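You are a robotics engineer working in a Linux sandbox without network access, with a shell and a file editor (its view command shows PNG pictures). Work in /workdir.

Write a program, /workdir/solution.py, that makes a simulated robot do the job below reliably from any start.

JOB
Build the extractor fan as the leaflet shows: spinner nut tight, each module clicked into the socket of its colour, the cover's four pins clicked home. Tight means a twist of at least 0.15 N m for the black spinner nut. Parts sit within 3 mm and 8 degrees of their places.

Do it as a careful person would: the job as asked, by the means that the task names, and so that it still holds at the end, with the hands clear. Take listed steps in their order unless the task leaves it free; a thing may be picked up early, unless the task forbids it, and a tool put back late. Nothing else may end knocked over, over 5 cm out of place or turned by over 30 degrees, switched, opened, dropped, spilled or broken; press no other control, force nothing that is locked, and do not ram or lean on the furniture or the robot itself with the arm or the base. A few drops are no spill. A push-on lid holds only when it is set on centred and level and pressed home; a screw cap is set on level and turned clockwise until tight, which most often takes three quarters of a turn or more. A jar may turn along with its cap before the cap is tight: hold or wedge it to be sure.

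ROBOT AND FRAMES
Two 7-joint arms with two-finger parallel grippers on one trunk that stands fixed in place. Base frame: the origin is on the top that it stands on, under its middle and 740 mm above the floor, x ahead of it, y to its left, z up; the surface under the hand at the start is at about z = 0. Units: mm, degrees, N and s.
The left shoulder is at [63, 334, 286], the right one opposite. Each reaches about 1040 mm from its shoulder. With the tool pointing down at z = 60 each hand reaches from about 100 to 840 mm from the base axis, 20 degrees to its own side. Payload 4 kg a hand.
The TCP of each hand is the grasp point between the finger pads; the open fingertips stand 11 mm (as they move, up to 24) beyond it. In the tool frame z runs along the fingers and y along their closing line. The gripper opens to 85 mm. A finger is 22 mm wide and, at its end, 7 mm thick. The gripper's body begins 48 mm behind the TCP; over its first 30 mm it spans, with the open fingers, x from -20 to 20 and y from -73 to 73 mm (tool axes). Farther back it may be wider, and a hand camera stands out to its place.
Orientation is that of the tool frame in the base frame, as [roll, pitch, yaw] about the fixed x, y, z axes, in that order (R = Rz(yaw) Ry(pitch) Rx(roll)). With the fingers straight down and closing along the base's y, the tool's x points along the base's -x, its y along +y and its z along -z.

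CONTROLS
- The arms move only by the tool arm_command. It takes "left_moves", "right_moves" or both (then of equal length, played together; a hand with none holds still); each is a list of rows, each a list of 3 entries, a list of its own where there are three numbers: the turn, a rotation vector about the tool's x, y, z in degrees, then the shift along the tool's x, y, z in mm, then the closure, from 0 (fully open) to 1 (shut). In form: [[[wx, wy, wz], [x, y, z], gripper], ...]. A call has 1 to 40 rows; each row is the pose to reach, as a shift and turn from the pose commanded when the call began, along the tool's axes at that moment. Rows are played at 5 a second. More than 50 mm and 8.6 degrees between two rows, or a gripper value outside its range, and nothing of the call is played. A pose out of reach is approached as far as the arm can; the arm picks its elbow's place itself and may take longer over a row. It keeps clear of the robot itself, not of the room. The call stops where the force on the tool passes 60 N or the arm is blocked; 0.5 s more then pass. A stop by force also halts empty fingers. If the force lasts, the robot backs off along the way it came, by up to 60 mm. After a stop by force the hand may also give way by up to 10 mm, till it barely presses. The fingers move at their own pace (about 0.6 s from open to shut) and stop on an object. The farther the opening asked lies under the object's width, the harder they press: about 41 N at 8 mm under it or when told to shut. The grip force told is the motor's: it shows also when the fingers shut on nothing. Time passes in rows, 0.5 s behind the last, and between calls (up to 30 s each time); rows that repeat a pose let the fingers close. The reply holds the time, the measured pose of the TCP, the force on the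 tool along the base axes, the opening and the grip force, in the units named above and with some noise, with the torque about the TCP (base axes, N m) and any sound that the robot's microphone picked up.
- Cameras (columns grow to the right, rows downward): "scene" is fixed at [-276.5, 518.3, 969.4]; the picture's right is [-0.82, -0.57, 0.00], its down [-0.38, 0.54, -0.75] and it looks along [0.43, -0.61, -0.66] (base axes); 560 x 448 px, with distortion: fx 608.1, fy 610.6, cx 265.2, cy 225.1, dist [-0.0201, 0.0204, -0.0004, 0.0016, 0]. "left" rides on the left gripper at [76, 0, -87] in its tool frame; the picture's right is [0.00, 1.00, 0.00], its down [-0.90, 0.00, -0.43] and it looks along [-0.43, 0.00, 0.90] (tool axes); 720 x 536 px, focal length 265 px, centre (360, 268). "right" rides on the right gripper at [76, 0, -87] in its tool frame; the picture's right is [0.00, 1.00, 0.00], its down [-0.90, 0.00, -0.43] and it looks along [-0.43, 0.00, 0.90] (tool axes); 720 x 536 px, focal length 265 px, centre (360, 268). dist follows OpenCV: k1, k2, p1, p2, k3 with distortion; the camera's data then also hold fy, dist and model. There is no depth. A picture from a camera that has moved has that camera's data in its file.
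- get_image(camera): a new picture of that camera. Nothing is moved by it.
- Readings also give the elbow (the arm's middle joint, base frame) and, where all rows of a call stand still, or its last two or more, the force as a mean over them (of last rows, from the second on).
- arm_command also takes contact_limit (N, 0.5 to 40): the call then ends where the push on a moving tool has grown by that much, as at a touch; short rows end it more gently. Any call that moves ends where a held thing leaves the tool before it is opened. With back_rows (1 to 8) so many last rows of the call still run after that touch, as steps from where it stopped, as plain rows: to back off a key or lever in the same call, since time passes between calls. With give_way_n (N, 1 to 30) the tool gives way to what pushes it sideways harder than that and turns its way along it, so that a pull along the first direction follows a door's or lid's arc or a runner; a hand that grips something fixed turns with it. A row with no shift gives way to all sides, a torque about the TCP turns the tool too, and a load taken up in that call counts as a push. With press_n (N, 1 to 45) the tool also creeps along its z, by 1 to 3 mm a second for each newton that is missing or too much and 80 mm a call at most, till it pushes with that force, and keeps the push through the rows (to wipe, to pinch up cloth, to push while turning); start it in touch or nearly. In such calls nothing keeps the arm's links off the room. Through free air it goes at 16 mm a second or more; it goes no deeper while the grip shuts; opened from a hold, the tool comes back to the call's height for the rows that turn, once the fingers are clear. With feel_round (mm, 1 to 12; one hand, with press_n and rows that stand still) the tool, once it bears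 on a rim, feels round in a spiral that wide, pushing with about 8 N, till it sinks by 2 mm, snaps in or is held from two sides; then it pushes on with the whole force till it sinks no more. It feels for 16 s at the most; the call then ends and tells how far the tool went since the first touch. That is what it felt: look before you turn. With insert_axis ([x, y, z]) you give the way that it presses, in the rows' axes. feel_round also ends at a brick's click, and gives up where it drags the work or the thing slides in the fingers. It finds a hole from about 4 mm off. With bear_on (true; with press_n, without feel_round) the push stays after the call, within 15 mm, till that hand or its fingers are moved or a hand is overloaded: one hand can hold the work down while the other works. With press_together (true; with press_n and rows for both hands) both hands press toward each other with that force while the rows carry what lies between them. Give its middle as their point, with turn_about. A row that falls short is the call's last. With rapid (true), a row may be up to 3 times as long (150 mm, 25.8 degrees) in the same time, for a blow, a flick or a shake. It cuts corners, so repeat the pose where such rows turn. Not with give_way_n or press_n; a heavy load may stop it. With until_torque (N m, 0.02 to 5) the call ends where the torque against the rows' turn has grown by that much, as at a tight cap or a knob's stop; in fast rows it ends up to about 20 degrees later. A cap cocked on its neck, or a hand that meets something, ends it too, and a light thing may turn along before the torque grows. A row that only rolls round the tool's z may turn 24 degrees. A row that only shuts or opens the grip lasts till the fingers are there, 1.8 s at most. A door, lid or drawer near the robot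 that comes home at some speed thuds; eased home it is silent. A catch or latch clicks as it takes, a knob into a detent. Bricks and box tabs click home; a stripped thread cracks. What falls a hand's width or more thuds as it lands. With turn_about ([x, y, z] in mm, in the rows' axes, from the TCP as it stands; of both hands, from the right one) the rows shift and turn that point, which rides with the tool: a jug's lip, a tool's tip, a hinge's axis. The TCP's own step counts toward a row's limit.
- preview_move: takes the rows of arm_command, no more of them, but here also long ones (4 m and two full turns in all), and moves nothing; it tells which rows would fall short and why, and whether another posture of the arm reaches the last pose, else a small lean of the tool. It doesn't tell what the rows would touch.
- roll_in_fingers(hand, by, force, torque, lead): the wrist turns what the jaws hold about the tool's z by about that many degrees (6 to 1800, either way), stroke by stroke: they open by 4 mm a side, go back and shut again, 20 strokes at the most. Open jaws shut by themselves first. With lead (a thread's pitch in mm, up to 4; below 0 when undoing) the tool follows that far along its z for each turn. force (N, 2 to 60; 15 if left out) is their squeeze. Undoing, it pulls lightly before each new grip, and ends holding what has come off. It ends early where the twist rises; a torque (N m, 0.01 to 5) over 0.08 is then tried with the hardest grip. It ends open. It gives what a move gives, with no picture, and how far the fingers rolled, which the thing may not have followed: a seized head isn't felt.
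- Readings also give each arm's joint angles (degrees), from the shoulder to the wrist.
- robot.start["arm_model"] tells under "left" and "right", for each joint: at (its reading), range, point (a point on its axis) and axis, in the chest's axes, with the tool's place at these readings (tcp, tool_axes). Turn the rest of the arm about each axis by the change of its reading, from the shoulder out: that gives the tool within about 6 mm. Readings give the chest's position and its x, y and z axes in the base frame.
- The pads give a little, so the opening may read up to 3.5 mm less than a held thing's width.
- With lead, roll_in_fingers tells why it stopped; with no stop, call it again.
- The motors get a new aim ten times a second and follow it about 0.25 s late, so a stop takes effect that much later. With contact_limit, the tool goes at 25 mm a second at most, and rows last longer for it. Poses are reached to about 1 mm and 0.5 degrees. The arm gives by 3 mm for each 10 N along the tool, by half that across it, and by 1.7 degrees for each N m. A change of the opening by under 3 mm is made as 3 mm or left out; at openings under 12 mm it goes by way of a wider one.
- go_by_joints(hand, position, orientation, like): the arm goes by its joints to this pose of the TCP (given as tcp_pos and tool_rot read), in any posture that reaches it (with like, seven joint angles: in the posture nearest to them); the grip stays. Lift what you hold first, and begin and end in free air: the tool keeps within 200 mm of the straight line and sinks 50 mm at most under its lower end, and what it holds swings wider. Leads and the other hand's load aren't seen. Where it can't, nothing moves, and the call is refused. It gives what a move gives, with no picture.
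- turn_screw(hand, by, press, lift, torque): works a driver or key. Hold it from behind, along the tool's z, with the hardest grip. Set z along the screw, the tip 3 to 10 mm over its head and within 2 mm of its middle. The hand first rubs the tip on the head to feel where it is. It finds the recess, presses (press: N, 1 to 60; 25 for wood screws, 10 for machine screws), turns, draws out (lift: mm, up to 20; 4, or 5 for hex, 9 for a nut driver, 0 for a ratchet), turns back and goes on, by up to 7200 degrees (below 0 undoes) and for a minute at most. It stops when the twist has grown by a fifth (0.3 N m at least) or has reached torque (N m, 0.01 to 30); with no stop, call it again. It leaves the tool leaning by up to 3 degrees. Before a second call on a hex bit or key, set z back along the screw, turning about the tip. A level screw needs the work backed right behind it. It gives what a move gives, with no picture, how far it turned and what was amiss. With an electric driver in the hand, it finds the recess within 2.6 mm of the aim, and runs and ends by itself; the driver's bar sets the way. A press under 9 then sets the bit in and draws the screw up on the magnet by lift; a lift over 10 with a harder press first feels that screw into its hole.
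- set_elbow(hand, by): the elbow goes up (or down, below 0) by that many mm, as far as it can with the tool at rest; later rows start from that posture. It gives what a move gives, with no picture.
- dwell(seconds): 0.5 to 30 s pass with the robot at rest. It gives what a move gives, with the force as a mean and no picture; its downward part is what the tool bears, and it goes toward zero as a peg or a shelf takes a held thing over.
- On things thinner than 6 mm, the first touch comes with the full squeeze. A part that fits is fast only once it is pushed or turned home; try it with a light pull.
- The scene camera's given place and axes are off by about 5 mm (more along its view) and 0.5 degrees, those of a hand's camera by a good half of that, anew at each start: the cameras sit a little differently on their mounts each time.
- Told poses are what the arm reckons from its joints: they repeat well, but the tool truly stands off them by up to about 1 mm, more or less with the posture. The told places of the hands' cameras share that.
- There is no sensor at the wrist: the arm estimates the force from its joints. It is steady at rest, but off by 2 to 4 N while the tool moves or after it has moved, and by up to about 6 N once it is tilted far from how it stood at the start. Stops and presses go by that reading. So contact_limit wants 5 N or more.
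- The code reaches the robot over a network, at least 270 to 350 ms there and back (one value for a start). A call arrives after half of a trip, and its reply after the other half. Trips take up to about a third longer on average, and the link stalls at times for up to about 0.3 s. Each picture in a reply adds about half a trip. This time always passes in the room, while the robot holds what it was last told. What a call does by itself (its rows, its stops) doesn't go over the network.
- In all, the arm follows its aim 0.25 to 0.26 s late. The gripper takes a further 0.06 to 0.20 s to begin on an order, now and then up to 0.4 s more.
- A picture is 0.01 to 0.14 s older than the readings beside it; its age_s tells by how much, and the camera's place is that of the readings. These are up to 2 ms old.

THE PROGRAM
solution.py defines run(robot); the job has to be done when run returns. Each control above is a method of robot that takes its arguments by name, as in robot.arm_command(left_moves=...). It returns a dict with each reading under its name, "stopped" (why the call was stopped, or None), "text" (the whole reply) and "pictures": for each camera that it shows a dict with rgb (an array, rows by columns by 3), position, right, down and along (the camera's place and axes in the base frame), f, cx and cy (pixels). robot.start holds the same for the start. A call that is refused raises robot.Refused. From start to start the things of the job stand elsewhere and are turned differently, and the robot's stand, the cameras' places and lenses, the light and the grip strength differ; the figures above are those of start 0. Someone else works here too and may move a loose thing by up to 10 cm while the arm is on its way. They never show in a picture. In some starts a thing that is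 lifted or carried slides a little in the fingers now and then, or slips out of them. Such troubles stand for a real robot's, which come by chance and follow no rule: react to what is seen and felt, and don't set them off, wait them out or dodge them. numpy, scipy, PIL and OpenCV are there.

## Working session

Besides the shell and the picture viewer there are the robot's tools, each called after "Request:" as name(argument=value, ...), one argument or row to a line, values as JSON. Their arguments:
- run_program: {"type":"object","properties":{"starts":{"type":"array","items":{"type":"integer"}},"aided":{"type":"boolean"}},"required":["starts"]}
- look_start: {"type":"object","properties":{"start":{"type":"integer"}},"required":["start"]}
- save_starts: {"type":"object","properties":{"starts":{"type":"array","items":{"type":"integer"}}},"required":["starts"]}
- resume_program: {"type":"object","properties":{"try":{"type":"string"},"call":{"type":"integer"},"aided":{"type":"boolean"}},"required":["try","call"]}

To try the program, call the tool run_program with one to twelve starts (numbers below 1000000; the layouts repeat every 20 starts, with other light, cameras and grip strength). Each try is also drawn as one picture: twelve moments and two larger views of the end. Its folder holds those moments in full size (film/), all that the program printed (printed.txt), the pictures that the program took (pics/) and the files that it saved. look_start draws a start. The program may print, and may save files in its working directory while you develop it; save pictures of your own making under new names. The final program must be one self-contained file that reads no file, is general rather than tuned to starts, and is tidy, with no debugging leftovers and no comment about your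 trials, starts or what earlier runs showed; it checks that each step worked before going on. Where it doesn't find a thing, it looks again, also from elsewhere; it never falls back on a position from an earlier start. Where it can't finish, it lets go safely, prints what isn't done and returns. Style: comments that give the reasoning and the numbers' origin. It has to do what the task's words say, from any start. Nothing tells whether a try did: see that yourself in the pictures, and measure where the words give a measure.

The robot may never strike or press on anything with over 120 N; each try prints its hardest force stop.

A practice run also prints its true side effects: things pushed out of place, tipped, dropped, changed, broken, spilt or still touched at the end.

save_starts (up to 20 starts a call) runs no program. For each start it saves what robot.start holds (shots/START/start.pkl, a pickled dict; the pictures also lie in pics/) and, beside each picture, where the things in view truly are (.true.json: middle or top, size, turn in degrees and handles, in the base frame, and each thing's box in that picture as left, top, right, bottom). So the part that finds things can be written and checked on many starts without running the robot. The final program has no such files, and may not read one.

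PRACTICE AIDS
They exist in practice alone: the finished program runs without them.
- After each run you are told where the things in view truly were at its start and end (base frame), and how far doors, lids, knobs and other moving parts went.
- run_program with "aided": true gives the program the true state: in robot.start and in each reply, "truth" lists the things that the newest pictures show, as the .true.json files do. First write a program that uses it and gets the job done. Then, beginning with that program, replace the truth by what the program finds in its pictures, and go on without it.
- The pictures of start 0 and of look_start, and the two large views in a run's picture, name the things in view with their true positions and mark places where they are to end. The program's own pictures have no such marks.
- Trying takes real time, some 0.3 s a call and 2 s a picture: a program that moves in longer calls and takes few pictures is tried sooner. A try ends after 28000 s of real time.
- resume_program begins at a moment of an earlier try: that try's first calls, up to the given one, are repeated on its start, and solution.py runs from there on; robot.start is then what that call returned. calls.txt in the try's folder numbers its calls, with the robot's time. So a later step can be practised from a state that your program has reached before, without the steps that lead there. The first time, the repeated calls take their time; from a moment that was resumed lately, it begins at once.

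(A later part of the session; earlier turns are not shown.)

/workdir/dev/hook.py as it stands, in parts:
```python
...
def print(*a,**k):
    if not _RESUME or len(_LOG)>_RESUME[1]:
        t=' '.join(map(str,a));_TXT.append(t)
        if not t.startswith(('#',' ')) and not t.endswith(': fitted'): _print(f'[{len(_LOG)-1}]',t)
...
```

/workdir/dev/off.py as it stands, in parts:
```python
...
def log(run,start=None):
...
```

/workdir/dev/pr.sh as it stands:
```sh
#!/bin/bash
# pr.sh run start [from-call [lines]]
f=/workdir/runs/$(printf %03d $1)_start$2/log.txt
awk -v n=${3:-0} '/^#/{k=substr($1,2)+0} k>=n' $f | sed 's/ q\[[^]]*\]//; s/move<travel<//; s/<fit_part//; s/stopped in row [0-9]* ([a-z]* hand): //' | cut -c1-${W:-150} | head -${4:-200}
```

Request:
run_program(
  starts=[0,1,2,3,4,5,6,7],
  aided=true,
)

```text
start 0: the program ran to its end; ended at 825 s after 344 calls; force stops 0; side effects: none; picture: runs/022_start0/film.png
truly, at the start (base frame, mm): fan motor middle [415.0, -10.0, 42.0], turned -90.0 degrees; fan impeller middle [227.0, 60.0, 21.0], turned -90.0 degrees; louvred fan cover middle [331.0, -420.0, 38.0], turned -90.0 degrees; black spinner nut middle [415.0, -90.0, 17.0], turned -90.0 degrees; blue timer module middle [195.0, -28.0, 22.0], turned -90.0 degrees; green humidity module middle [195.0, -84.0, 22.0], turned -90.0 degrees; orange terminal module middle [245.0, -28.0, 22.0], turned -90.0 degrees; red fuse module middle [245.0, -84.0, 22.0], turned -90.0 degrees; grey push pin middle [201.0, -355.0, 25.0], turned -90.0 degrees; grey push pin middle [201.0, -400.0, 25.0], turned -90.0 degrees; grey push pin middle [201.0, -445.0, 25.0], turned -90.0 degrees; grey push pin middle [201.0, -490.0, 25.0],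 turned -90.0 degrees; extractor fan leaflet middle [579.0, -182.0, 133.0], turned -92.0 degrees; yellow t-shirt middle [445.0, -669.0, 39.0], its own corners (two of the hem, then the upper outer ends) [[440.0, -750.0, 6.0], [422.0, -674.0, 5.0], [543.0, -653.0, 5.0], [372.0, -730.0, 7.0]], the middle of its top edge [498.0, -577.0, 6.0], 17% lying open; shallow washing basket middle [455.0, -678.0, 43.0], turned -90.0 degrees; fan housing middle [265.0, -210.0, 49.0], turned -90.0 degrees
truly, at the end (base frame, mm): fan motor middle [267.0, -210.0, 46.0], turned -91.0 degrees; fan impeller middle [267.0, -211.0, 57.0], turned -93.0 degrees; louvred fan cover middle [267.0, -210.0, 79.0], turned -91.0 degrees; black spinner nut middle [267.0, -210.0, 77.0], turned -122.0 degrees; blue timer module middle [326.0, -156.0, 66.0], turned -90.0 degrees; green humidity module middle [323.0, -268.0, 66.0], turned -91.0 degrees; grey push pin middle [333.0, -212.0, 90.0], turned -47.0 degrees; grey push pin middle [201.0, -209.0, 90.0], turned -61.0 degrees; grey push pin middle [265.0, -276.0, 90.0], turned -29.0 degrees; grey push pin middle [268.0, -144.0, 90.0], turned -15.0 degrees; yellow t-shirt middle [445.0, -669.0, 39.0], its own corners (two of the hem, then the upper outer ends) [[440.0, -750.0, 6.0], [422.0, -674.0, 5.0], [543.0, -653.0, 5.0], [372.0, -730.0, 7.0]], the middle of its top edge [498.0, -577.0, 6.0], 17% lying open; folded green t-shirt middle [456.0, 265.0, 40.0], turned -89.0 degrees; shallow washing basket middle [455.0, -678.0, 43.0], turned -90.0 degrees; folded blue t-shirt middle [454.0, 257.0, 19.0], turned -91.0 degrees; linen board middle [455.0, 258.0, 5.0], turned -90.0 degrees
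[344] real 1381 cpu 18 fitted 12

start 1: the program ran to its end; ended at 465 s after 145 calls; force stops 0; side effects: none; picture: runs/022_start1/film.png
truly, at the start (base frame, mm): fan motor middle [415.0, -10.0, 42.0], turned -90.0 degrees; fan impeller middle [227.0, 60.0, 21.0], turned -90.0 degrees; louvred fan cover middle [331.0, -420.0, 38.0], turned -90.0 degrees; black spinner nut middle [415.0, -90.0, 17.0], turned -90.0 degrees; blue timer module middle [195.0, -28.0, 22.0], turned -90.0 degrees; green humidity module middle [195.0, -84.0, 22.0], turned -90.0 degrees; orange terminal module middle [245.0, -28.0, 22.0], turned -90.0 degrees; red fuse module middle [245.0, -84.0, 22.0], turned -90.0 degrees; grey push pin middle [201.0, -355.0, 25.0], turned -90.0 degrees; grey push pin middle [201.0, -400.0, 25.0], turned -90.0 degrees; grey push pin middle [201.0, -445.0, 25.0], turned -90.0 degrees; grey push pin middle [201.0, -490.0, 25.0], turned -90.0 degrees; extractor fan leaflet middle [578.0, -234.0, 133.0], turned -89.0 degrees; yellow t-shirt middle [450.0, -667.0, 39.0], its own corners (two of the hem, then the upper outer ends) [[444.0, -748.0, 6.0], [427.0, -672.0, 5.0], [549.0, -653.0, 5.0], [376.0, -727.0, 7.0]], the middle of its top edge [504.0, -576.0, 6.0], 17% lying open; shallow washing basket middle [460.0, -676.0, 43.0], turned -91.0 degrees; folded green t-shirt middle [456.0, 265.0, 40.0], turned -89.0 degrees
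truly, at the end (base frame, mm): fan motor middle [266.0, -210.0, 46.0], turned -94.0 degrees; fan impeller middle [266.0, -210.0, 57.0], turned -95.0 degrees; louvred fan cover middle [331.0, -420.0, 38.0], turned -90.0 degrees; black spinner nut middle [266.0, -210.0, 77.0], turned -124.0 degrees; blue timer module middle [195.0, -28.0, 22.0], turned -90.0 degrees; green humidity module middle [195.0, -84.0, 22.0], turned -90.0 degrees; orange terminal module middle [245.0, -28.0, 22.0], turned -90.0 degrees; red fuse module middle [204.0, -263.0, 66.0], turned -94.0 degrees; grey push pin middle [201.0, -355.0, 25.0], turned -90.0 degrees; grey push pin middle [201.0, -400.0, 25.0], turned -90.0 degrees; grey push pin middle [201.0, -445.0, 25.0], turned -90.0 degrees; grey push pin middle [201.0, -490.0, 25.0], turned -90.0 degrees; yellow t-shirt middle [450.0, -667.0, 39.0], its own corners (two of the hem, then the upper outer ends) [[444.0, -748.0, 6.0], [427.0, -672.0, 5.0], [549.0, -653.0, 5.0], [376.0, -727.0, 7.0]], the middle of its top edge [504.0, -576.0, 6.0], 17% lying open; folded green t-shirt middle [456.0, 265.0, 40.0], turned -89.0 degrees; shallow washing basket middle [460.0, -676.0, 43.0], turned -91.0 degrees; folded blue t-shirt middle [454.0, 257.0, 19.0], turned -91.0 degrees
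[125] red module: the red module has been moved
[144] red module: the left hand did not arrive (out of reach)
[145] real 873 cpu 11 fitted 3

start 2: the program ran to its end; ended at 369 s after 110 calls; force stops 0; side effects: fan housing is still touched; fan spinner is still touched; picture: runs/022_start2/film.png
truly, at the start (base frame, mm): fan motor middle [415.0, -10.0, 42.0], turned -90.0 degrees; fan impeller middle [227.0, 60.0, 21.0], turned -90.0 degrees; louvred fan cover middle [331.0, -420.0, 38.0], turned -90.0 degrees; black spinner nut middle [415.0, -90.0, 17.0], turned -90.0 degrees; blue timer module middle [195.0, -28.0, 22.0], turned -90.0 degrees; green humidity module middle [195.0, -84.0, 22.0], turned -90.0 degrees; orange terminal module middle [245.0, -28.0, 22.0], turned -90.0 degrees; red fuse module middle [245.0, -84.0, 22.0], turned -90.0 degrees; grey push pin middle [201.0, -355.0, 25.0], turned -90.0 degrees; grey push pin middle [201.0, -400.0, 25.0], turned -90.0 degrees; grey push pin middle [201.0, -445.0, 25.0], turned -90.0 degrees; grey push pin middle [201.0, -490.0, 25.0], turned -90.0 degrees; yellow t-shirt middle [492.0, -659.0, 39.0], its own corners (two of the hem, then the upper outer ends) [[489.0, -740.0, 6.0], [469.0, -664.0, 5.0], [590.0, -640.0, 5.0], [420.0, -721.0, 7.0]], the middle of its top edge [542.0, -565.0, 6.0], 17% lying open; shallow washing basket middle [502.0, -667.0, 43.0], turned -89.0 degrees; extractor fan leaflet middle [574.0, -193.0, 133.0], turned -89.0 degrees; folded green t-shirt middle [456.0, 265.0, 40.0], turned -89.0 degrees
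truly, at the end (base frame, mm): fan motor middle [264.0, -210.0, 49.0], turned -92.0 degrees; fan impeller middle [264.0, -210.0, 60.0], turned -96.0 degrees; louvred fan cover middle [331.0, -420.0, 38.0], turned -90.0 degrees; black spinner nut middle [264.0, -210.0, 81.0], turned -130.0 degrees; blue timer module middle [195.0, -28.0, 22.0], turned -90.0 degrees; green humidity module middle [195.0, -84.0, 22.0], turned -90.0 degrees; orange terminal module middle [245.0, -28.0, 22.0], turned -90.0 degrees; red fuse module middle [245.0, -84.0, 22.0], turned -90.0 degrees; grey push pin middle [201.0, -355.0, 25.0], turned -90.0 degrees; grey push pin middle [201.0, -400.0, 25.0], turned -90.0 degrees; grey push pin middle [201.0, -445.0, 25.0], turned -90.0 degrees; grey push pin middle [201.0, -490.0, 25.0], turned -90.0 degrees; fan housing middle [263.0, -209.0, 52.0], turned -92.0 degrees; brown work board middle [315.0, -210.0, 25.0], turned -90.0 degrees; extractor fan leaflet middle [574.0, -193.0, 133.0], turned -89.0 degrees; linen board middle [455.0, 258.0, 5.0], turned -90.0 degrees
[28] motor: the motor has been moved
[109] real 670 cpu 10 fitted 2

start 3: the program ran to its end; ended at 846 s after 345 calls; force stops 0; side effects: none; picture: runs/022_start3/film.png
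truly, at the start (base frame, mm): fan motor middle [415.0, -10.0, 42.0], turned -90.0 degrees; fan impeller middle [227.0, 60.0, 21.0], turned -90.0 degrees; louvred fan cover middle [331.0, -420.0, 38.0], turned -90.0 degrees; black spinner nut middle [415.0, -90.0, 17.0], turned -90.0 degrees; blue timer module middle [195.0, -28.0, 22.0], turned -90.0 degrees; green humidity module middle [195.0, -84.0, 22.0], turned -90.0 degrees; orange terminal module middle [245.0, -28.0, 22.0], turned -90.0 degrees; red fuse module middle [245.0, -84.0, 22.0], turned -90.0 degrees; grey push pin middle [201.0, -355.0, 25.0], turned -90.0 degrees; grey push pin middle [201.0, -400.0, 25.0], turned -90.0 degrees; grey push pin middle [201.0, -445.0, 25.0], turned -90.0 degrees; grey push pin middle [201.0, -490.0, 25.0], turned -90.0 degrees; extractor fan leaflet middle [579.0, -131.0, 133.0], turned -88.0 degrees; yellow t-shirt middle [414.0, -656.0, 39.0], its own corners (two of the hem, then the upper outer ends) [[409.0, -737.0, 6.0], [391.0, -661.0, 5.0], [512.0, -639.0, 5.0], [341.0, -717.0, 7.0]], the middle of its top edge [466.0, -563.0, 6.0], 17% lying open; shallow washing basket middle [424.0, -665.0, 43.0], turned -90.0 degrees; folded green t-shirt middle [456.0, 265.0, 40.0], turned -89.0 degrees
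truly, at the end (base frame, mm): fan motor middle [266.0, -211.0, 46.0], turned -94.0 degrees; fan impeller middle [266.0, -211.0, 57.0], turned -96.0 degrees; louvred fan cover middle [266.0, -211.0, 79.0], turned -94.0 degrees; black spinner nut middle [266.0, -211.0, 77.0], turned -126.0 degrees; blue timer module middle [328.0, -159.0, 66.0], turned -94.0 degrees; green humidity module middle [320.0, -271.0, 66.0], turned -94.0 degrees; grey push pin middle [332.0, -216.0, 90.0], turned -51.0 degrees; grey push pin middle [271.0, -145.0, 90.0], turned -47.0 degrees; grey push pin middle [261.0, -277.0, 90.0], turned -34.0 degrees; grey push pin middle [200.0, -206.0, 90.0], turned -33.0 degrees; yellow t-shirt middle [414.0, -656.0, 39.0], its own corners (two of the hem, then the upper outer ends) [[409.0, -737.0, 6.0], [391.0, -661.0, 5.0], [512.0, -639.0, 5.0], [341.0, -717.0, 7.0]], the middle of its top edge [466.0, -563.0, 6.0], 17% lying open; folded green t-shirt middle [456.0, 265.0, 40.0], turned -89.0 degrees; shallow washing basket middle [424.0, -665.0, 43.0], turned -90.0 degrees; folded blue t-shirt middle [454.0, 257.0, 19.0], turned -91.0 degrees; linen board middle [455.0, 258.0, 5.0], turned -90.0 degrees; extractor fan leaflet middle [579.0, -131.0, 133.0], turned -88.0 degrees
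[149] green module: the green module has been moved
[345] real 1419 cpu 18 fitted 12

start 4: the program ran to its end; ended at 843 s after 345 calls; force stops 0; side effects: none; picture: runs/022_start4/film.png
truly, at the start (base frame, mm): fan motor middle [415.0, -10.0, 42.0], turned -90.0 degrees; fan impeller middle [227.0, 60.0, 21.0], turned -90.0 degrees; louvred fan cover middle [331.0, -420.0, 38.0], turned -90.0 degrees; black spinner nut middle [415.0, -90.0, 17.0], turned -90.0 degrees; blue timer module middle [195.0, -28.0, 22.0], turned -90.0 degrees; green humidity module middle [195.0, -84.0, 22.0], turned -90.0 degrees; orange terminal module middle [245.0, -28.0, 22.0], turned -90.0 degrees; red fuse module middle [245.0, -84.0, 22.0], turned -90.0 degrees; grey push pin middle [201.0, -355.0, 25.0], turned -90.0 degrees; grey push pin middle [201.0, -400.0, 25.0], turned -90.0 degrees; grey push pin middle [201.0, -445.0, 25.0], turned -90.0 degrees; grey push pin middle [201.0, -490.0, 25.0], turned -90.0 degrees; yellow t-shirt middle [489.0, -667.0, 39.0], its own corners (two of the hem, then the upper outer ends) [[482.0, -747.0, 6.0], [466.0, -671.0, 5.0], [587.0, -652.0, 5.0], [414.0, -726.0, 7.0]], the middle of its top edge [543.0, -575.0, 6.0], 17% lying open; shallow washing basket middle [498.0, -676.0, 43.0], turned -91.0 degrees; extractor fan leaflet middle [580.0, -253.0, 133.0], turned -93.0 degrees; fan housing middle [265.0, -210.0, 49.0], turned -90.0 degrees
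truly, at the end (base frame, mm): fan impeller middle [265.0, -211.0, 57.0], turned -92.0 degrees; louvred fan cover middle [265.0, -211.0, 79.0], turned -91.0 degrees; black spinner nut middle [265.0, -211.0, 77.0], turned -120.0 degrees; green humidity module middle [323.0, -268.0, 66.0], turned -91.0 degrees; grey push pin middle [265.0, -277.0, 90.0], turned -65.0 degrees; grey push pin middle [331.0, -212.0, 90.0], turned -45.0 degrees; grey push pin middle [266.0, -145.0, 90.0], turned -10.0 degrees; grey push pin middle [199.0, -210.0, 92.0], turned -16.0 degrees; folded green t-shirt middle [456.0, 265.0, 40.0], turned -89.0 degrees; yellow t-shirt middle [489.0, -667.0, 39.0], its own corners (two of the hem, then the upper outer ends) [[482.0, -747.0, 6.0], [466.0, -671.0, 5.0], [587.0, -652.0, 5.0], [414.0, -726.0, 7.0]], the middle of its top edge [543.0, -575.0, 6.0], 17% lying open; folded blue t-shirt middle [454.0, 257.0, 19.0], turned -91.0 degrees; shallow washing basket middle [498.0, -676.0, 43.0], turned -91.0 degrees; linen board middle [455.0, 258.0, 5.0], turned -90.0 degrees
[345] real 1381 cpu 18 fitted 12

start 5: the program ran to its end; ended at 807 s after 340 calls; force stops 0; side effects: none; picture: runs/022_start5/film.png
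truly, at the start (base frame, mm): fan motor middle [415.0, -10.0, 42.0], turned -90.0 degrees; fan impeller middle [227.0, 60.0, 21.0], turned -90.0 degrees; louvred fan cover middle [331.0, -420.0, 38.0], turned -90.0 degrees; black spinner nut middle [415.0, -90.0, 17.0], turned -90.0 degrees; blue timer module middle [195.0, -28.0, 22.0], turned -90.0 degrees; green humidity module middle [195.0, -84.0, 22.0], turned -90.0 degrees; orange terminal module middle [245.0, -28.0, 22.0], turned -90.0 degrees; red fuse module middle [245.0, -84.0, 22.0], turned -90.0 degrees; grey push pin middle [201.0, -355.0, 25.0], turned -90.0 degrees; grey push pin middle [201.0, -400.0, 25.0], turned -90.0 degrees; grey push pin middle [201.0, -445.0, 25.0], turned -90.0 degrees; grey push pin middle [201.0, -490.0, 25.0], turned -90.0 degrees; fan housing middle [265.0, -210.0, 49.0], turned -90.0 degrees; brown work board middle [315.0, -210.0, 25.0], turned -90.0 degrees; extractor fan leaflet middle [593.0, -246.0, 133.0], turned -88.0 degrees; folded green t-shirt middle [456.0, 265.0, 40.0], turned -89.0 degrees
truly, at the end (base frame, mm): fan motor middle [266.0, -210.0, 46.0], turned -92.0 degrees; fan impeller middle [266.0, -210.0, 57.0], turned -94.0 degrees; louvred fan cover middle [267.0, -210.0, 79.0], turned -93.0 degrees; black spinner nut middle [266.0, -210.0, 77.0], turned -121.0 degrees; blue timer module middle [327.0, -157.0, 66.0], turned -92.0 degrees; green humidity module middle [321.0, -269.0, 66.0], turned -93.0 degrees; grey push pin middle [200.0, -207.0, 90.0], turned -63.0 degrees; grey push pin middle [269.0, -145.0, 90.0], turned -46.0 degrees; grey push pin middle [332.0, -214.0, 90.0], turned -28.0 degrees; grey push pin middle [263.0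, -276.0, 90.0], turned -49.0 degrees; yellow t-shirt middle [440.0, -661.0, 39.0], its own corners (two of the hem, then the upper outer ends) [[433.0, -742.0, 6.0], [417.0, -666.0, 5.0], [539.0, -647.0, 5.0], [365.0, -720.0, 7.0]], the middle of its top edge [495.0, -570.0, 6.0], 18% lying open; folded green t-shirt middle [456.0, 265.0, 40.0], turned -89.0 degrees; shallow washing basket middle [450.0, -671.0, 43.0], turned -91.0 degrees; folded blue t-shirt middle [454.0, 257.0, 19.0], turned -91.0 degrees; linen board middle [455.0, 258.0, 5.0], turned -90.0 degrees
[340] real 1372 cpu 17 fitted 12

start 6: the program ran to its end; ended at 485 s after 148 calls; force stops 0; side effects: none; picture: runs/022_start6/film.png
truly, at the start (base frame, mm): fan motor middle [415.0, -10.0, 42.0], turned -90.0 degrees; fan impeller middle [227.0, 60.0, 21.0], turned -90.0 degrees; louvred fan cover middle [331.0, -420.0, 38.0], turned -90.0 degrees; black spinner nut middle [415.0, -90.0, 17.0], turned -90.0 degrees; blue timer module middle [195.0, -28.0, 22.0], turned -90.0 degrees; green humidity module middle [195.0, -84.0, 22.0], turned -90.0 degrees; orange terminal module middle [245.0, -28.0, 22.0], turned -90.0 degrees; red fuse module middle [245.0, -84.0, 22.0], turned -90.0 degrees; grey push pin middle [201.0, -355.0, 25.0], turned -90.0 degrees; grey push pin middle [201.0, -400.0, 25.0], turned -90.0 degrees; grey push pin middle [201.0, -445.0, 25.0], turned -90.0 degrees; grey push pin middle [201.0, -490.0, 25.0], turned -90.0 degrees; extractor fan leaflet middle [576.0, -230.0, 133.0], turned -92.0 degrees; yellow t-shirt middle [430.0, -662.0, 39.0], its own corners (two of the hem, then the upper outer ends) [[424.0, -743.0, 6.0],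 [407.0, -667.0, 5.0], [529.0, -648.0, 5.0], [356.0, -721.0, 7.0]], the middle of its top edge [485.0, -571.0, 6.0], 17% lying open; shallow washing basket middle [440.0, -672.0, 43.0], turned -91.0 degrees; fan housing middle [265.0, -210.0, 49.0], turned -90.0 degrees
truly, at the end (base frame, mm): fan motor middle [266.0, -210.0, 46.0], turned -89.0 degrees; fan impeller middle [266.0, -210.0, 57.0], turned -90.0 degrees; louvred fan cover middle [331.0, -420.0, 38.0], turned -90.0 degrees; black spinner nut middle [266.0, -210.0, 77.0], turned -118.0 degrees; blue timer module middle [195.0, -28.0, 22.0], turned -90.0 degrees; green humidity module middle [195.0, -84.0, 22.0], turned -90.0 degrees; orange terminal module middle [245.0, -28.0, 22.0], turned -90.0 degrees; red fuse module middle [209.0, -267.0, 66.0], turned -89.0 degrees; grey push pin middle [201.0, -355.0, 25.0], turned -90.0 degrees; grey push pin middle [201.0, -400.0, 25.0], turned -90.0 degrees; grey push pin middle [201.0, -445.0, 25.0], turned -90.0 degrees; grey push pin middle [201.0, -490.0, 25.0], turned -90.0 degrees; yellow t-shirt middle [430.0, -662.0, 39.0], its own corners (two of the hem, then the upper outer ends) [[424.0, -743.0, 6.0], [407.0, -667.0, 5.0], [529.0, -648.0, 5.0], [356.0, -721.0, 7.0]], the middle of its top edge [485.0, -571.0, 6.0], 17% lying open; folded green t-shirt middle [456.0, 265.0, 40.0], turned -89.0 degrees; shallow washing basket middle [440.0, -672.0, 43.0], turned -91.0 degrees; folded blue t-shirt middle [454.0, 257.0, 19.0], turned -91.0 degrees
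[49] impeller: the impeller has been moved
[147] red module: the left hand did not arrive (out of reach)
[148] real 886 cpu 11 fitted 3

start 7: the program ran to its end; ended at 830 s after 333 calls; force stops 0; side effects: none; picture: runs/022_start7/film.png
truly, at the start (base frame, mm): fan motor middle [415.0, -10.0, 42.0], turned -90.0 degrees; fan impeller middle [227.0, 60.0, 21.0], turned -90.0 degrees; louvred fan cover middle [331.0, -420.0, 38.0], turned -90.0 degrees; black spinner nut middle [415.0, -90.0, 17.0], turned -90.0 degrees; blue timer module middle [195.0, -28.0, 22.0], turned -90.0 degrees; green humidity module middle [195.0, -84.0, 22.0], turned -90.0 degrees; orange terminal module middle [245.0, -28.0, 22.0], turned -90.0 degrees; red fuse module middle [245.0, -84.0, 22.0], turned -90.0 degrees; grey push pin middle [201.0, -355.0, 25.0], turned -90.0 degrees; grey push pin middle [201.0, -400.0, 25.0], turned -90.0 degrees; grey push pin middle [201.0, -445.0, 25.0], turned -90.0 degrees; grey push pin middle [201.0, -490.0, 25.0], turned -90.0 degrees; yellow t-shirt middle [451.0, -669.0, 39.0], its own corners (two of the hem, then the upper outer ends) [[447.0, -750.0, 6.0], [428.0, -674.0, 5.0], [549.0, -652.0, 5.0], [378.0, -730.0, 7.0]], the middle of its top edge [503.0, -577.0, 6.0], 17% lying open; shallow washing basket middle [461.0, -678.0, 43.0], turned -90.0 degrees; extractor fan leaflet middle [569.0, -196.0, 133.0], turned -90.0 degrees; brown work board middle [315.0, -210.0, 25.0], turned -90.0 degrees
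truly, at the end (base frame, mm): fan impeller middle [266.0, -211.0, 57.0], turned -84.0 degrees; louvred fan cover middle [265.0, -210.0, 79.0], turned -91.0 degrees; black spinner nut middle [266.0, -210.0, 77.0], turned -118.0 degrees; blue timer module middle [325.0, -155.0, 66.0], turned -91.0 degrees; green humidity module middle [322.0, -267.0, 66.0], turned -91.0 degrees; orange terminal module middle [209.0, -152.0, 66.0], turned -92.0 degrees; red fuse module middle [206.0, -264.0, 66.0], turned -92.0 degrees; grey push pin middle [267.0, -144.0, 90.0], turned -49.0 degrees; grey push pin middle [331.0, -212.0, 91.0], turned -50.0 degrees; grey push pin middle [264.0, -276.0, 90.0], turned -44.0 degrees; grey push pin middle [199.0, -208.0, 90.0], turned -32.0 degrees; yellow t-shirt middle [451.0, -669.0, 39.0], its own corners (two of the hem, then the upper outer ends) [[447.0, -750.0, 6.0], [428.0, -674.0, 5.0], [549.0, -652.0, 5.0], [378.0, -730.0, 7.0]], the middle of its top edge [503.0, -577.0, 6.0], 17% lying open; folded green t-shirt middle [456.0, 265.0, 40.0], turned -89.0 degrees; shallow washing basket middle [461.0, -678.0, 43.0], turned -90.0 degrees; folded blue t-shirt middle [454.0, 257.0, 19.0], turned -91.0 degrees; linen board middle [455.0, 258.0, 5.0], turned -90.0 degrees
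[175] orange module: the orange module has been moved
[333] real 1408 cpu 17 fitted 12
```

```bash
cd /workdir; tail -22 runs/022_start2/log.txt | cut -c1-220; echo; W=200 dev/pr.sh 22 1 138; sed -n '/^#14[2-6]/p' runs/022_start1/log.txt | cut -c1-200;  sed -n '/^#14[4-8]/p' runs/022_start6/log.txt | cut -c1-200
```

```text
                            ~~~^^^^^^^^^^^
  File "solution.py", line 1024, in fit_part
    self.tighten(hand)
    ~~~~~~~~~~~~^^^^^^
  File "solution.py", line 1003, in tighten
    hand.move(grip(), pace=6)
    ~~~~~~~~~^^^^^^^^^^^^^^^^
  File "solution.py", line 580, in move
    stopped = self.play(poses + [here])
  File "solution.py", line 555, in play
    stopped = self.read(self.robot.arm_command(**{f'{self.side}_moves': rows}, **options), batch[-1])
                        ~~~~~~~~~~~~~~~~~~~~~~^^^^^^^^^^^^^^^^^^^^^^^^^^^^^^^^^^^^^^^^^^^
  File "solution.py", line 1107, in f
    rep=getattr(s.r,k)(**kw);_LOG.append((k,kw,rep));s.n+=1
           ~~~~~~~~~~~~^^
Refused: row 1 steps farther than a row can; nothing moved

real 670 cpu 10 fitted 2

#138 451.2 l move<set_in [204.2, -262.2, 102.5] y86 w18.1 F[-0.9, 0.5, -1.7]  
      true red fuse mod [205.0, -262.0, 80.0] yaw -94.0 tilt 0
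   fit check_load red n139 sup 0.76 shown 0.62 at [ 204.6 -261.7   66.3] yaw -4.0 tilt 0.0 moved [ 0.2  0.1 -0. ]
   fit check_load red n139 sup 0.82 shown 0.62 at [ 204.3 -261.9   68.2] yaw -4.0 tilt 5.9 moved [-0.1 -0.1  1.9]
   fit track HOUSING n139 sup 1.00 shown 0.49 at [ 266.  -209.7   52.9] yaw -3.8 tilt 0.0 moved [-0.1 -0.   0. ]
#140 453.1 l move<set_in [203.8, -261.8, 99.6] y86 w18.1 F[-1.5, 1.1, -1.3]  
#141 455.0 l lower<set_in [203.7, -262.1, 93.9] y86 w18.1 F[-1.7, 2.8, 5.1] 7 
#142 457.5 l lower<_fit_part [204.0, -263.0, 88.1] y86 w18.1 F[-2.3, 4.0, 16.2] 15 heard: snap
#143 459.3 l open_to<let_go [203.9, -262.6, 88.1] y86 w34.0 F[-1.0, -1.3, -1.9]  
#144 461.1 l move<rise<let_go [204.1, -261.9, 112.9] y86 w34.0 F[-2.7, -0.3, -1.1]  
red module: the left hand did not arrive (out of reach)
#145 465.0 l make_way [388.4, 201.0, 278.9] y159 w34.0 F[-0.2, 0.3, -0.7]  
real 873 cpu 11 fitted 3
#142 457.5 l lower<fit_part<_fit_part [204.0, -263.0, 88.1] y86 w18.1 F[-2.3, 4.0, 16.2] q[69, 53, -16, 66, 14, 63, 9] 15 heard: snap
#143 459.3 l open_to<let_go<fit_part [203.9, -262.6, 88.1] y86 w34.0 F[-1.0, -1.3, -1.9] q[69, 53, -16, 65, 14, 63, 9]  
#144 461.1 l move<rise<let_go [204.1, -261.9, 112.9] y86 w34.0 F[-2.7, -0.3, -1.1] q[69, 52, -16, 64, 14, 66, 9]  
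#145 465.0 l move<travel<make_way [388.4, 201.0, 278.9] y159 w34.0 F[-0.2, 0.3, -0.7] q[24, 8, 4, 103, -1, 69, 1]  
#144 473.7 l lower<set_in<fit_part [208.0, -266.2, 94.0] y90 w18.2 F[1.2, 2.9, 5.7] q[69, 53, -15, 64, 13, 65, 6] 7 
#145 476.3 l lower<fit_part<_fit_part [208.3, -267.2, 88.3] y90 w18.2 F[-0.9, 6.1, 18.2] q[69, 54, -14, 64, 13, 64, 5] 15 heard: snap
#146 478.6 l open_to<let_go<fit_part [208.3, -266.9, 88.3] y90 w33.7 F[0.0, 0.9, -0.3] q[69, 54, -14, 64, 13, 64, 6]  
#147 480.4 l move<rise<let_go [208.1, -266.0, 111.8] y90 w33.7 F[0.7, 0.1, -2.2] q[69, 52, -15, 63, 13, 66, 6]  
#148 484.4 l move<travel<make_way [391.3, 200.0, 278.8] y158 w33.7 F[0.7, -0.1, -0.9] q[25, 9, 4, 102, -1, 69, 2]  
```

```bash
cd /workdir && for s in 4 7; do grep -n "lower<\(press\|fit_part\|set_in\)\|press<fit" runs/022_start$s/log.txt | sed 's/ q\[[^]]*\]//; s/<fit_part//; s/<_fit_part//;s/stopped in row [0-9]* ([a-z]* hand): //; s/^[0-9]*://' | cut -c1-120; echo; done; grep "true fan imp" runs/022_start7/log.txt | uniq
```

```text
#42 91.7 l lower<set_in [265.6, -209.5, 73.8] y120 w8.1 F[-0.1, 1.2, -2.0] 7 touch
#61 125.8 l lower<set_in [266.0, -209.2, 83.5] y120 w31.3 F[-0.1, 1.7, 6.0] 7 
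#62 127.1 l lower<set_in [266.2, -209.5, 83.5] y120 w31.3 F[0.0, 0.9, 0.1] 7 touch
#81 158.5 l lower<set_in [266.2, -210.2, 102.1] y104 w25.1 F[1.0, 0.5, 0.2] 7 touch
#139 459.1 l lower<set_in [207.0, -263.7, 94.3] y89 w18.0 F[0.1, 1.5, -0.3] 7 touch
#140 461.5 l lower [206.8, -263.8, 92.6] y89 w18.0 F[0.2, 0.7, -1.9] 15 touch
#145 468.4 l move<press [207.5, -263.0, 113.1] y89 w0.0 F[-0.5, 0.9, -0.4]  
#146 471.7 l lower<press [207.8, -262.8, 106.3] y89 w0.0 F[0.1, 0.9, 1.9] 22 touch
#147 475.3 l lower<press [207.4, -263.5, 102.7] y89 w0.0 F[0.6, 2.5, -0.5] 31 heard: snap touch
#162 500.1 l lower<set_in [322.1, -266.1, 94.7] y89 w18.0 F[0.0, 2.1, 5.5] 7 
#163 502.6 l lower [322.3, -266.5, 91.8] y89 w18.0 F[0.0, 1.8, 1.8] 15 touch
#169 514.9 r move<press [321.4, -266.9, 113.5] y179 w0.0 F[-0.1, 1.2, 0.2]  
#170 518.1 r lower<press [321.5, -266.9, 102.9] y179 w0.0 F[0.4, 1.2, 0.8] 22 heard: snap touch
#187 548.1 l lower<set_in [208.3, -153.4, 93.7] y89 w18.0 F[-0.5, 0.2, 0.4] 7 touch
#188 550.6 l lower [208.2, -153.5, 88.4] y89 w18.0 F[-1.0, 1.0, 1.2] 15 heard: snap touch
#204 577.5 l lower<set_in [324.4, -154.9, 93.3] y89 w18.0 F[-0.7, 1.2, -0.5] 7 touch
#205 580.2 l lower [324.4, -155.0, 88.1] y89 w18.0 F[-0.4, 1.0, -0.3] 15 heard: snap touch
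#227 621.5 r lower<set_in [265.2, -210.9, 121.8] y179 w34.1 F[0.1, 0.6, -0.3] 7 
#228 623.3 r lower<set_in [265.5, -210.8, 117.6] y178 w34.1 F[-1.1, 0.9, 1.1] 7 touch
#249 662.6 l lower<set_in [331.6, -211.6, 128.2] y121 w17.7 F[-0.2, 2.7, 5.0] 7 
#250 665.7 l lower [331.9, -211.9, 121.3] y121 w17.7 F[0.6, -1.7, -0.6] 15 heard: snap touch
#270 702.5 r lower<set_in [270.4, -141.1, 126.9] y-146 w18.0 F[-1.3, 1.9, 3.8] 7 
#271 705.0 r lower [270.5, -140.6, 120.0] y-146 w18.0 F[-0.9, 1.0, 0.9] 15 heard: snap touch
#303 764.7 r lower<set_in [200.3, -209.2, 126.6] y-137 w17.7 F[0.3, 1.8, 0.8] 7 touch
#304 766.7 r lower [200.3, -209.1, 123.7] y-137 w17.7 F[-0.2, 1.3, -3.9] 15 heard: snap touch
#336 823.2 l lower<set_in [264.6, -276.9, 128.1] y102 w17.7 F[-0.7, 0.1, 1.9] 7 
#337 825.8 l lower [264.4, -276.7, 124.7] y102 w17.7 F[-0.9, 0.2, 0.4] 15 touch
#342 833.8 l move<press [263.9, -274.8, 140.0] y89 w0.0 F[-1.0, 0.7, -0.2]  
#343 837.4 l lower<press [264.1, -275.4, 127.8] y89 w0.0 F[0.5, 0.4, 2.2] 22 heard: snap touch

#42 94.8 l lower<set_in [265.9, -210.3, 73.7] y120 w8.0 F[0.9, -1.5, -3.4] 7 touch
#61 129.8 l lower<set_in [266.1, -211.1, 83.2] y121 w31.2 F[-0.5, 0.0, 4.8] 7 
#62 131.3 l lower<set_in [266.1, -211.1, 83.2] y121 w31.2 F[-0.3, -1.2, 0.1] 7 touch
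#81 162.7 l lower<set_in [266.4, -211.4, 101.8] y104 w25.6 F[0.4, -1.1, -0.9] 7 touch
#137 464.3 l lower<set_in [207.0, -264.2, 95.1] y89 w18.0 F[0.9, -2.2, -1.8] 7 touch
#138 466.7 l lower [207.4, -264.6, 94.4] y89 w18.0 F[0.8, -1.1, -1.1] 15 touch
#143 473.5 l move<press [207.9, -264.8, 112.7] y88 w0.0 F[0.2, -0.9, -1.2]  
#144 476.9 l lower<press [208.2, -265.0, 106.1] y88 w0.0 F[-0.1, -1.3, -0.1] 22 touch
#145 480.6 l lower<press [208.5, -264.9, 102.2] y88 w0.0 F[0.1, -1.1, -0.3] 31 heard: snap touch
#160 506.0 l lower<set_in [322.9, -263.9, 94.5] y90 w18.0 F[-0.2, -1.8, 1.2] 7 touch
#161 508.7 l lower [322.9, -263.8, 92.6] y90 w18.0 F[-0.3, -0.7, 0.6] 15 touch
#167 521.3 r move<press [322.9, -265.0, 114.2] y180 w0.0 F[-0.6, 0.2, 3.1]  
#168 524.5 r lower<press [322.9, -265.8, 102.9] y180 w0.0 F[-0.2, -2.0, 3.2] 22 heard: snap touch
#191 564.2 l lower<set_in [209.2, -152.9, 94.6] y89 w18.0 F[1.2, -1.1, -0.1] 7 touch
#192 566.5 l lower [209.2, -152.8, 92.5] y89 w18.0 F[1.8, -0.5, -0.1] 15 touch
#197 573.7 l move<press [210.1, -153.3, 113.3] y89 w0.0 F[0.1, -1.5, 0.6]  
#198 577.1 l lower<press [210.6, -153.8, 102.5] y89 w0.0 F[-0.2, -1.6, 1.3] 22 heard: snap touch
#213 602.3 l lower<set_in [325.5, -155.6, 95.0] y89 w18.0 F[0.2, -0.8, 0.3] 7 touch
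#214 604.6 l lower [325.3, -155.5, 94.3] y89 w18.0 F[-0.3, -0.3, 0.7] 15 touch
#219 611.9 l move<press [324.5, -156.5, 112.5] y90 w0.0 F[0.5, -2.2, -1.1]  
#220 615.0 l lower<press [325.2, -157.0, 105.9] y90 w0.0 F[0.4, -1.7, -0.5] 22 touch
#221 618.4 l lower<press [325.1, -157.3, 102.4] y89 w0.0 F[0.7, -1.7, 0.5] 31 heard: snap touch
#242 659.2 r lower<set_in [266.6, -209.7, 121.6] y179 w34.0 F[-0.2, -0.1, 1.5] 7 
#243 661.0 r lower<set_in [266.5, -209.8, 117.1] y179 w34.0 F[-1.0, -0.7, 2.6] 7 touch
#265 701.1 l lower<set_in [332.8, -212.8, 131.0] y118 w17.6 F[-0.1, -1.7, 5.7] 7 
#266 704.1 l lower [332.2, -211.9, 122.0] y118 w17.6 F[0.3, -1.7, -4.5] 15 heard: snap touch
#282 732.1 l lower<set_in [267.9, -143.8, 129.1] y118 w17.6 F[0.3, -1.5, -4.2] 7 touch
#283 734.8 l lower [268.4, -144.4, 125.5] y118 w17.6 F[0.2, -0.7, -0.3] 15 touch
#288 743.0 l move<press [267.7, -144.7, 140.9] y89 w0.0 F[0.4, -1.5, -0.8]  
#289 746.9 l lower<press [267.3, -144.6, 127.5] y89 w0.0 F[-0.5, -0.4, 0.0] 22 heard: snap touch
#306 779.2 r lower<set_in [200.8, -207.1, 127.3] y-138 w17.6 F[-0.7, -1.1, 7.3] 7 
#307 781.7 r lower [200.6, -207.5, 121.1] y-138 w17.6 F[-0.1, -1.1, 3.4] 15 heard: snap touch
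#324 810.9 r lower<set_in [268.6, -274.2, 130.6] y-166 w17.6 F[-1.2, -0.7, -0.2] 7 touch
#325 813.3 r lower [269.1, -274.4, 125.9] y-166 w17.6 F[-1.0, -2.0, 3.2] 15 touch
#330 821.6 r move<press [264.3, -273.0, 141.5] y179 w0.0 F[0.1, -1.4, 2.1]  
#331 824.9 r lower<press [264.1, -273.1, 127.9] y179 w0.0 F[-0.1, -0.7, 3.4] 22 heard: snap touch

      true fan impeller [227.0, 60.0, 21.0] yaw -90.0 tilt 0
      true fan impeller [266.0, -211.0, 105.0] yaw -90.0 tilt 0
      true fan impeller [266.0, -211.0, 97.0] yaw -90.0 tilt 0
      true fan impeller [266.0, -211.0, 58.0] yaw -90.0 tilt 0
```

```bash
cd /workdir && sed -n '/^#9[0-9] /,/Traceback/p' runs/022_start2/log.txt | sed 's/<fit_part//' | cut -c1-230 | head -40; cd dev; python - <<'E'
from off import *
L=log(22,7);last=None
for n,(k,kw,rep) in enumerate(L):
    T={t['name']:t for t in rep.get('truth') or []}
    s=[(T[x]['centre'],T[x]['yaw']) if x in T else None for x in ('fan housing','fan motor','fan impeller','black spinner nut')]
    if k=='get_image' and s!=last and 60<n<250: print(n,s);last=s
E
```

```text
#90 305.6 r open_to<tighten [263.4, -208.9, 98.5] y-38 w43.5 F[-0.5, -1.6, 2.1] q[90, 56, 104, 142, -58, 71, -167]  
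#91 307.6 r move<rise<tighten [263.2, -209.4, 143.7] y-38 w43.5 F[-0.6, -0.1, 0.0] q[93, 57, 116, 138, -50, 80, -169]  
      true black spinne [265.0, -209.0, 78.0] yaw -64.0 tilt 0
#93 309.6 r raise_elbow<travel<look_at [263.1, -209.3, 143.7] y-38 w43.5 F[-0.9, 0.6, 0.7] q[96, 50, 110, 138, -48, 72, -175]  right hand out of reach, approached as far as the arm can: row 1
#94 314.4 r move<travel<look_at [256.4, -215.2, 176.0] y105 w43.5 F[-0.7, -0.4, 0.8] q[119, 7, 112, 138, -22, 48, -67]  
#95 318.4 r move<travel<look_at [250.6, -219.8, 195.2] y-150 w43.5 F[-1.1, -0.8, 1.3] q[146, -25, 99, 124, 22, 68, -30]  
      true black spinne [265.0, -209.0, 78.0] yaw -64.0 tilt 0
   fit track HOUSING n96 sup 0.99 shown 1.00 at [ 265.4 -209.6   53.9] yaw -4.2 tilt 0.0 moved [-0.7  1.5  0. ]
   fit inspect NUT n96 sup 0.91 shown 1.00 at [ 265.3 -209.7   71.2] yaw -0.2 tilt 1.4 moved [-1.1  1.3  0.1]
#97 321.0 r raise_elbow<travel<tighten [249.7, -220.1, 195.0] y-150 w43.5 F[-1.1, -0.8, 1.5] q[154, -15, 117, 124, 12, 64, -15]  right hand out of reach, approached as far as the arm can: row 1
#98 325.8 r move<travel<tighten [263.8, -211.4, 170.6] y76 w43.5 F[-0.8, 0.1, 2.3] q[146, 0, 122, 136, -2, 43, -126]  
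#99 327.6 r move<travel<tighten [265.9, -209.4, 166.6] y55 w43.5 F[0.0, 0.0, 1.6] q[153, -4, 125, 135, 5, 43, -156]  
#100 332.6 l move<travel<hold_housing [273.5, -99.1, 134.2] y-94 w35.8 F[-0.7, 1.5, 0.3] q[38, 28, -10, 126, -92, 22, -46]  
      true black spinne [265.0, -209.0, 78.0] yaw -64.0 tilt 0
   fit track HOUSING n101 sup 0.99 shown 0.77 at [ 264.7 -208.3   53.8] yaw -4.4 tilt 0.0 moved [-0.7  1.3 -0.1]
#102 335.0 l move<hold_housing<tighten [271.1, -122.7, 103.0] y-94 w35.8 F[-0.2, 1.3, 0.3] q[42, 34, -9, 125, -105, 22, -33]  
#103 336.9 l move<hold_housing<tighten [269.5, -134.7, 86.8] y-94 w35.8 F[-1.2, 0.3, 0.7] q[45, 36, -7, 124, -111, 23, -29]  
#104 338.5 l open_to<hold_housing<tighten [269.8, -135.8, 87.5] y-94 w14.1 F[-0.1, -0.2, 0.3] q[45, 36, -7, 124, -111, 22, -29]  
      true black spinne [264.0, -209.0, 78.0] yaw -64.0 tilt 0
   fit track HOUSING n105 sup 0.99 shown 1.00 at [ 264.6 -209.8   53.8] yaw -3.8 tilt 0.0 moved [-0.1 -1.5  0. ]
#106 341.2 r move<tighten [265.1, -209.7, 116.9] y55 w43.5 F[-0.5, 1.1, 1.9] q[164, -15, 131, 140, 22, 32, -176]  
#107 343.0 r move<tighten [264.7, -210.0, 97.0] y55 w43.5 F[-0.2, -0.3, 0.6] q[176, -18, 144, 142, 24, 26, -176]  
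#108 363.4 r roll<tighten [264.8, -210.3, 96.7] y105 w38.7 F[0.0, -0.2, 1.8] q[163, -22, 126, 142, 37, 30, -143]  fingers rolled: 70.0 strokes: 2
#109 368.2 r move<tighten [271.7, -209.7, 97.8] y-99 w38.7 F[17.1, -3.1, 3.9] q[149, -55, 87, 140, 62, 64, -23]  
                            ~~~^^^^^^^^^^^
  File "solution.py", line 1024, in fit_part
    self.tighten(hand)
    ~~~~~~~~~~~~^^^^^^
  File "solution.py", line 1003, in tighten
    hand.move(grip(), pace=6)
    ~~~~~~~~~^^^^^^^^^^^^^^^^
  File "solution.py", line 580, in move
    stopped = self.play(poses + [here])
  File "solution.py", line 555, in play
    stopped = self.read(self.robot.arm_command(**{f'{self.side}_moves': rows}, **options), batch[-1])
                        ~~~~~~~~~~~~~~~~~~~~~~^^^^^^^^^^^^^^^^^^^^^^^^^^^^^^^^^^^^^^^^^^^
  File "solution.py", line 1107, in f
    rep=getattr(s.r,k)(**kw);_LOG.append((k,kw,rep));s.n+=1
65 [([265.0, -211.0, 49.0], -90.0), ([266.0, -211.0, 46.0], -90.0), ([266.0, -211.0, 58.0], -90.0), ([415.0, -90.0, 17.0], -90.0)]
77 [([265.0, -211.0, 49.0], -90.0), ([266.0, -211.0, 46.0], -90.0), ([266.0, -211.0, 58.0], -90.0), ([266.0, -211.0, 102.0], -101.0)]
79 [([265.0, -211.0, 49.0], -90.0), ([266.0, -211.0, 46.0], -90.0), ([266.0, -211.0, 58.0], -90.0), ([266.0, -212.0, 94.0], -101.0)]
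86 [([266.0, -209.0, 49.0], -91.0), ([266.0, -209.0, 46.0], -93.0), ([266.0, -209.0, 58.0], -83.0), ([266.0, -209.0, 78.0], -54.0)]
98 [([266.0, -209.0, 49.0], -91.0), ([266.0, -209.0, 46.0], -93.0), ([266.0, -209.0, 58.0], -84.0), ([266.0, -209.0, 78.0], -54.0)]
121 [([266.0, -209.0, 49.0], -92.0), ([266.0, -209.0, 46.0], -93.0), ([266.0, -210.0, 57.0], -86.0), ([266.0, -209.0, 77.0], -120.0)]
142 [([266.0, -210.0, 49.0], -91.0), ([266.0, -210.0, 46.0], -91.0), ([266.0, -211.0, 57.0], -84.0), ([266.0, -210.0, 77.0], -118.0)]
148 [([265.0, -211.0, 49.0], -90.0), ([266.0, -211.0, 46.0], -91.0), ([266.0, -211.0, 57.0], -84.0), ([266.0, -211.0, 77.0], -117.0)]
166 [([266.0, -211.0, 49.0], -92.0), ([266.0, -211.0, 46.0], -91.0), ([266.0, -211.0, 57.0], -85.0), ([266.0, -211.0, 77.0], -118.0)]
172 [([266.0, -210.0, 49.0], -91.0), ([266.0, -210.0, 46.0], -91.0), ([266.0, -210.0, 57.0], -84.0), ([266.0, -210.0, 77.0], -118.0)]
201 [([266.0, -210.0, 49.0], -91.0), ([266.0, -210.0, 46.0], -91.0), ([266.0, -210.0, 57.0], -84.0), ([266.0, -210.0, 77.0], -117.0)]
218 [([266.0, -210.0, 49.0], -91.0), ([266.0, -210.0, 46.0], -91.0), ([266.0, -211.0, 57.0], -84.0), ([266.0, -210.0, 77.0], -118.0)]
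225 [([266.0, -211.0, 49.0], -91.0), ([266.0, -211.0, 46.0], -91.0), ([266.0, -211.0, 57.0], -84.0), ([266.0, -211.0, 77.0], -118.0)]
```

```bash
cd /workdir && W=135 dev/pr.sh 22 4 271 75 | grep -v "true grey"; for s in 0 1 3 4 5 6 7; do echo -n "$s: "; grep -c "<search" runs/022_start$s/log.txt; done
```

```text
#271 705.0 r lower<_fit_part [270.5, -140.6, 120.0] y-146 w18.0 F[-0.9, 1.0, 0.9] 15 heard: snap touch
#272 706.7 r open_to<let_go [271.1, -141.5, 119.9] y-146 w34.4 F[-0.7, 1.1, 0.1]  
#273 708.5 r move<rise<let_go [270.6, -141.3, 150.4] y-146 w34.4 F[-0.4, 1.1, -2.1]  
pin 2: fitted
#274 710.8 l make_way [390.4, 367.5, 280.0] y-174 w33.5 F[0.7, -0.1, -0.7]  
#275 713.2 r look_at [298.3, -43.0, 219.3] y-130 w34.4 F[-0.1, 0.6, -0.1]  
#277 715.1 r raise_elbow<travel<look_at [298.2, -43.2, 219.1] y-130 w34.4 F[-0.2, 0.7, -0.2]  right hand out of reach, approached as fa
#278 717.6 r look_at [288.9, -222.8, 218.2] y-155 w34.4 F[-0.5, 1.5, 0.3]  
#280 721.0 r look_at [287.5, -392.8, 218.2] y165 w34.4 F[-0.6, 2.7, 0.5]  
   recognised pin 3 n281 at [ 200.7 -490.4   11.4] yaw -1.3 tilt 0
#282 724.3 r look_at [187.1, -475.5, 170.1] y131 w34.4 F[0.4, 1.5, 0.8]  
   recognised pin 3 n283 at [ 201.6 -357.2   11.7] yaw 3.0 tilt 0
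#284 727.9 r make_way [390.0, -686.9, 279.1] y133 w34.4 F[0.3, 2.0, 0.1]  
#285 732.5 l look_at [184.4, -276.1, 143.0] y102 w33.5 F[0.1, -0.4, -1.3]  
   recognised pin 3 n286 at [ 201.4 -488.1   11.7] yaw -0.7 tilt 0
#287 734.7 l raise_elbow<travel<make_way [184.5, -275.8, 143.2] y102 w33.5 F[0.1, -0.4, -1.0]  left hand out of reach, approached as fa
#288 737.8 l make_way [390.2, -63.2, 280.0] y130 w33.5 F[-0.7, 0.3, -1.3]  
#289 740.7 r look_at [188.1, -472.6, 170.7] y132 w34.4 F[0.9, 0.6, -0.4]  
   recognised pin 3 n290 at [ 201.  -491.5   11.6] yaw -0.0 tilt 0
#291 743.9 l make_way [389.8, 198.4, 279.9] y158 w33.5 F[-0.1, -0.4, -0.4]  
#292 746.2 r take [201.0, -491.3, 79.6] y150 w34.4 F[0.1, 0.9, 1.1]  
   fit take PIN_IN_RACK n293 sup 0.98 shown 1.00 at [ 201.1 -491.2   11.1] yaw -0.1 tilt 0.0 moved [ 0.1  0.3 -0.5]
   fit take PIN_IN_RACK n293 sup 1.00 shown 1.00 at [ 201.2 -491.2   11.1] yaw -0.0 tilt 0.0 moved [0.2 0.  0. ]
#294 748.2 r move<take [201.6, -491.3, 71.9] y150 w34.4 F[0.1, 1.1, 1.7]  
#295 750.1 r lower<take [201.3, -491.2, 55.6] y150 w34.4 F[-0.5, 0.6, 0.9] 7 
#296 751.6 r open_to<take [201.3, -491.2, 55.7] y150 w17.7 F[-0.2, 0.4, 0.5]  
#297 753.5 r move<rise<take [201.0, -491.4, 77.4] y150 w17.7 F[-0.2, 0.2, -1.5]  
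#298 758.0 r set_in [198.9, -210.7, 151.0] y-136 w17.7 F[1.0, 1.8, 0.6]  
   fit check_load PIN n299 sup 0.93 shown 0.67 at [ 198.3 -211.9  107. ] yaw 73.3 tilt 0.1 moved [-0.5 -1.1  0.5]
   fit check_load PIN n299 sup 0.93 shown 0.68 at [ 199.  -211.3  108.2] yaw 73.2 tilt 0.8 moved [ 0.1 -0.6  1.7]
   fit track COVER n299 sup 0.98 shown 0.62 at [ 265.5 -212.    49.8] yaw -1.3 tilt 0.1 moved [ 0.7 -0.2 -0.7]
#300 760.0 r move<set_in [200.3, -209.5, 142.0] y-136 w17.7 F[0.6, 1.1, 0.7]  
   fit check_load PIN n301 sup 0.85 shown 0.67 at [ 199.6 -210.7   98.1] yaw 75.4 tilt 0.2 moved [-0.1 -0.   0.1]
   fit check_load PIN n301 sup 0.86 shown 0.69 at [ 200.8 -209.6   99.4] yaw 75.4 tilt 1.0 moved [1.  1.1 1.4]
   fit track COVER n301 sup 0.99 shown 0.59 at [ 265.4 -212.2   49.9] yaw -1.3 tilt 0.1 moved [-0.1 -0.1  0.1]
#302 761.8 r move<set_in [200.0, -209.4, 139.3] y-137 w17.7 F[0.6, 1.6, 0.4]  
#303 764.7 r lower<set_in [200.3, -209.2, 126.6] y-137 w17.7 F[0.3, 1.8, 0.8] 7 touch
#304 766.7 r lower<_fit_part [200.3, -209.1, 123.7] y-137 w17.7 F[-0.2, 1.3, -3.9] 15 heard: snap touch
#305 768.2 r open_to<let_go [199.9, -209.4, 124.3] y-137 w33.5 F[-0.5, 1.0, -1.0]  
#306 770.1 r move<rise<let_go [199.9, -209.2, 155.0] y-137 w33.5 F[0.5, 1.7, -2.0]  
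pin 3: fitted
#307 772.5 l make_way [390.4, 367.0, 279.9] y-174 w33.5 F[-0.4, 0.5, -0.5]  
#308 774.9 r look_at [298.3, -42.5, 218.9] y-130 w33.5 F[0.4, 0.3, -0.1]  
#310 776.7 r raise_elbow<travel<look_at [298.2, -42.8, 218.9] y-130 w33.5 F[0.3, 0.3, -0.2]  right hand out of reach, approached as far
#311 779.2 r look_at [289.3, -222.2, 218.7] y-155 w33.5 F[-0.5, 1.3, -0.2]  
#313 782.5 r look_at [287.3, -392.3, 218.9] y165 w33.5 F[0.1, 2.5, 0.1]  
0: 0
1: 0
3: 0
4: 0
5: 0
6: 0
7: 0
```

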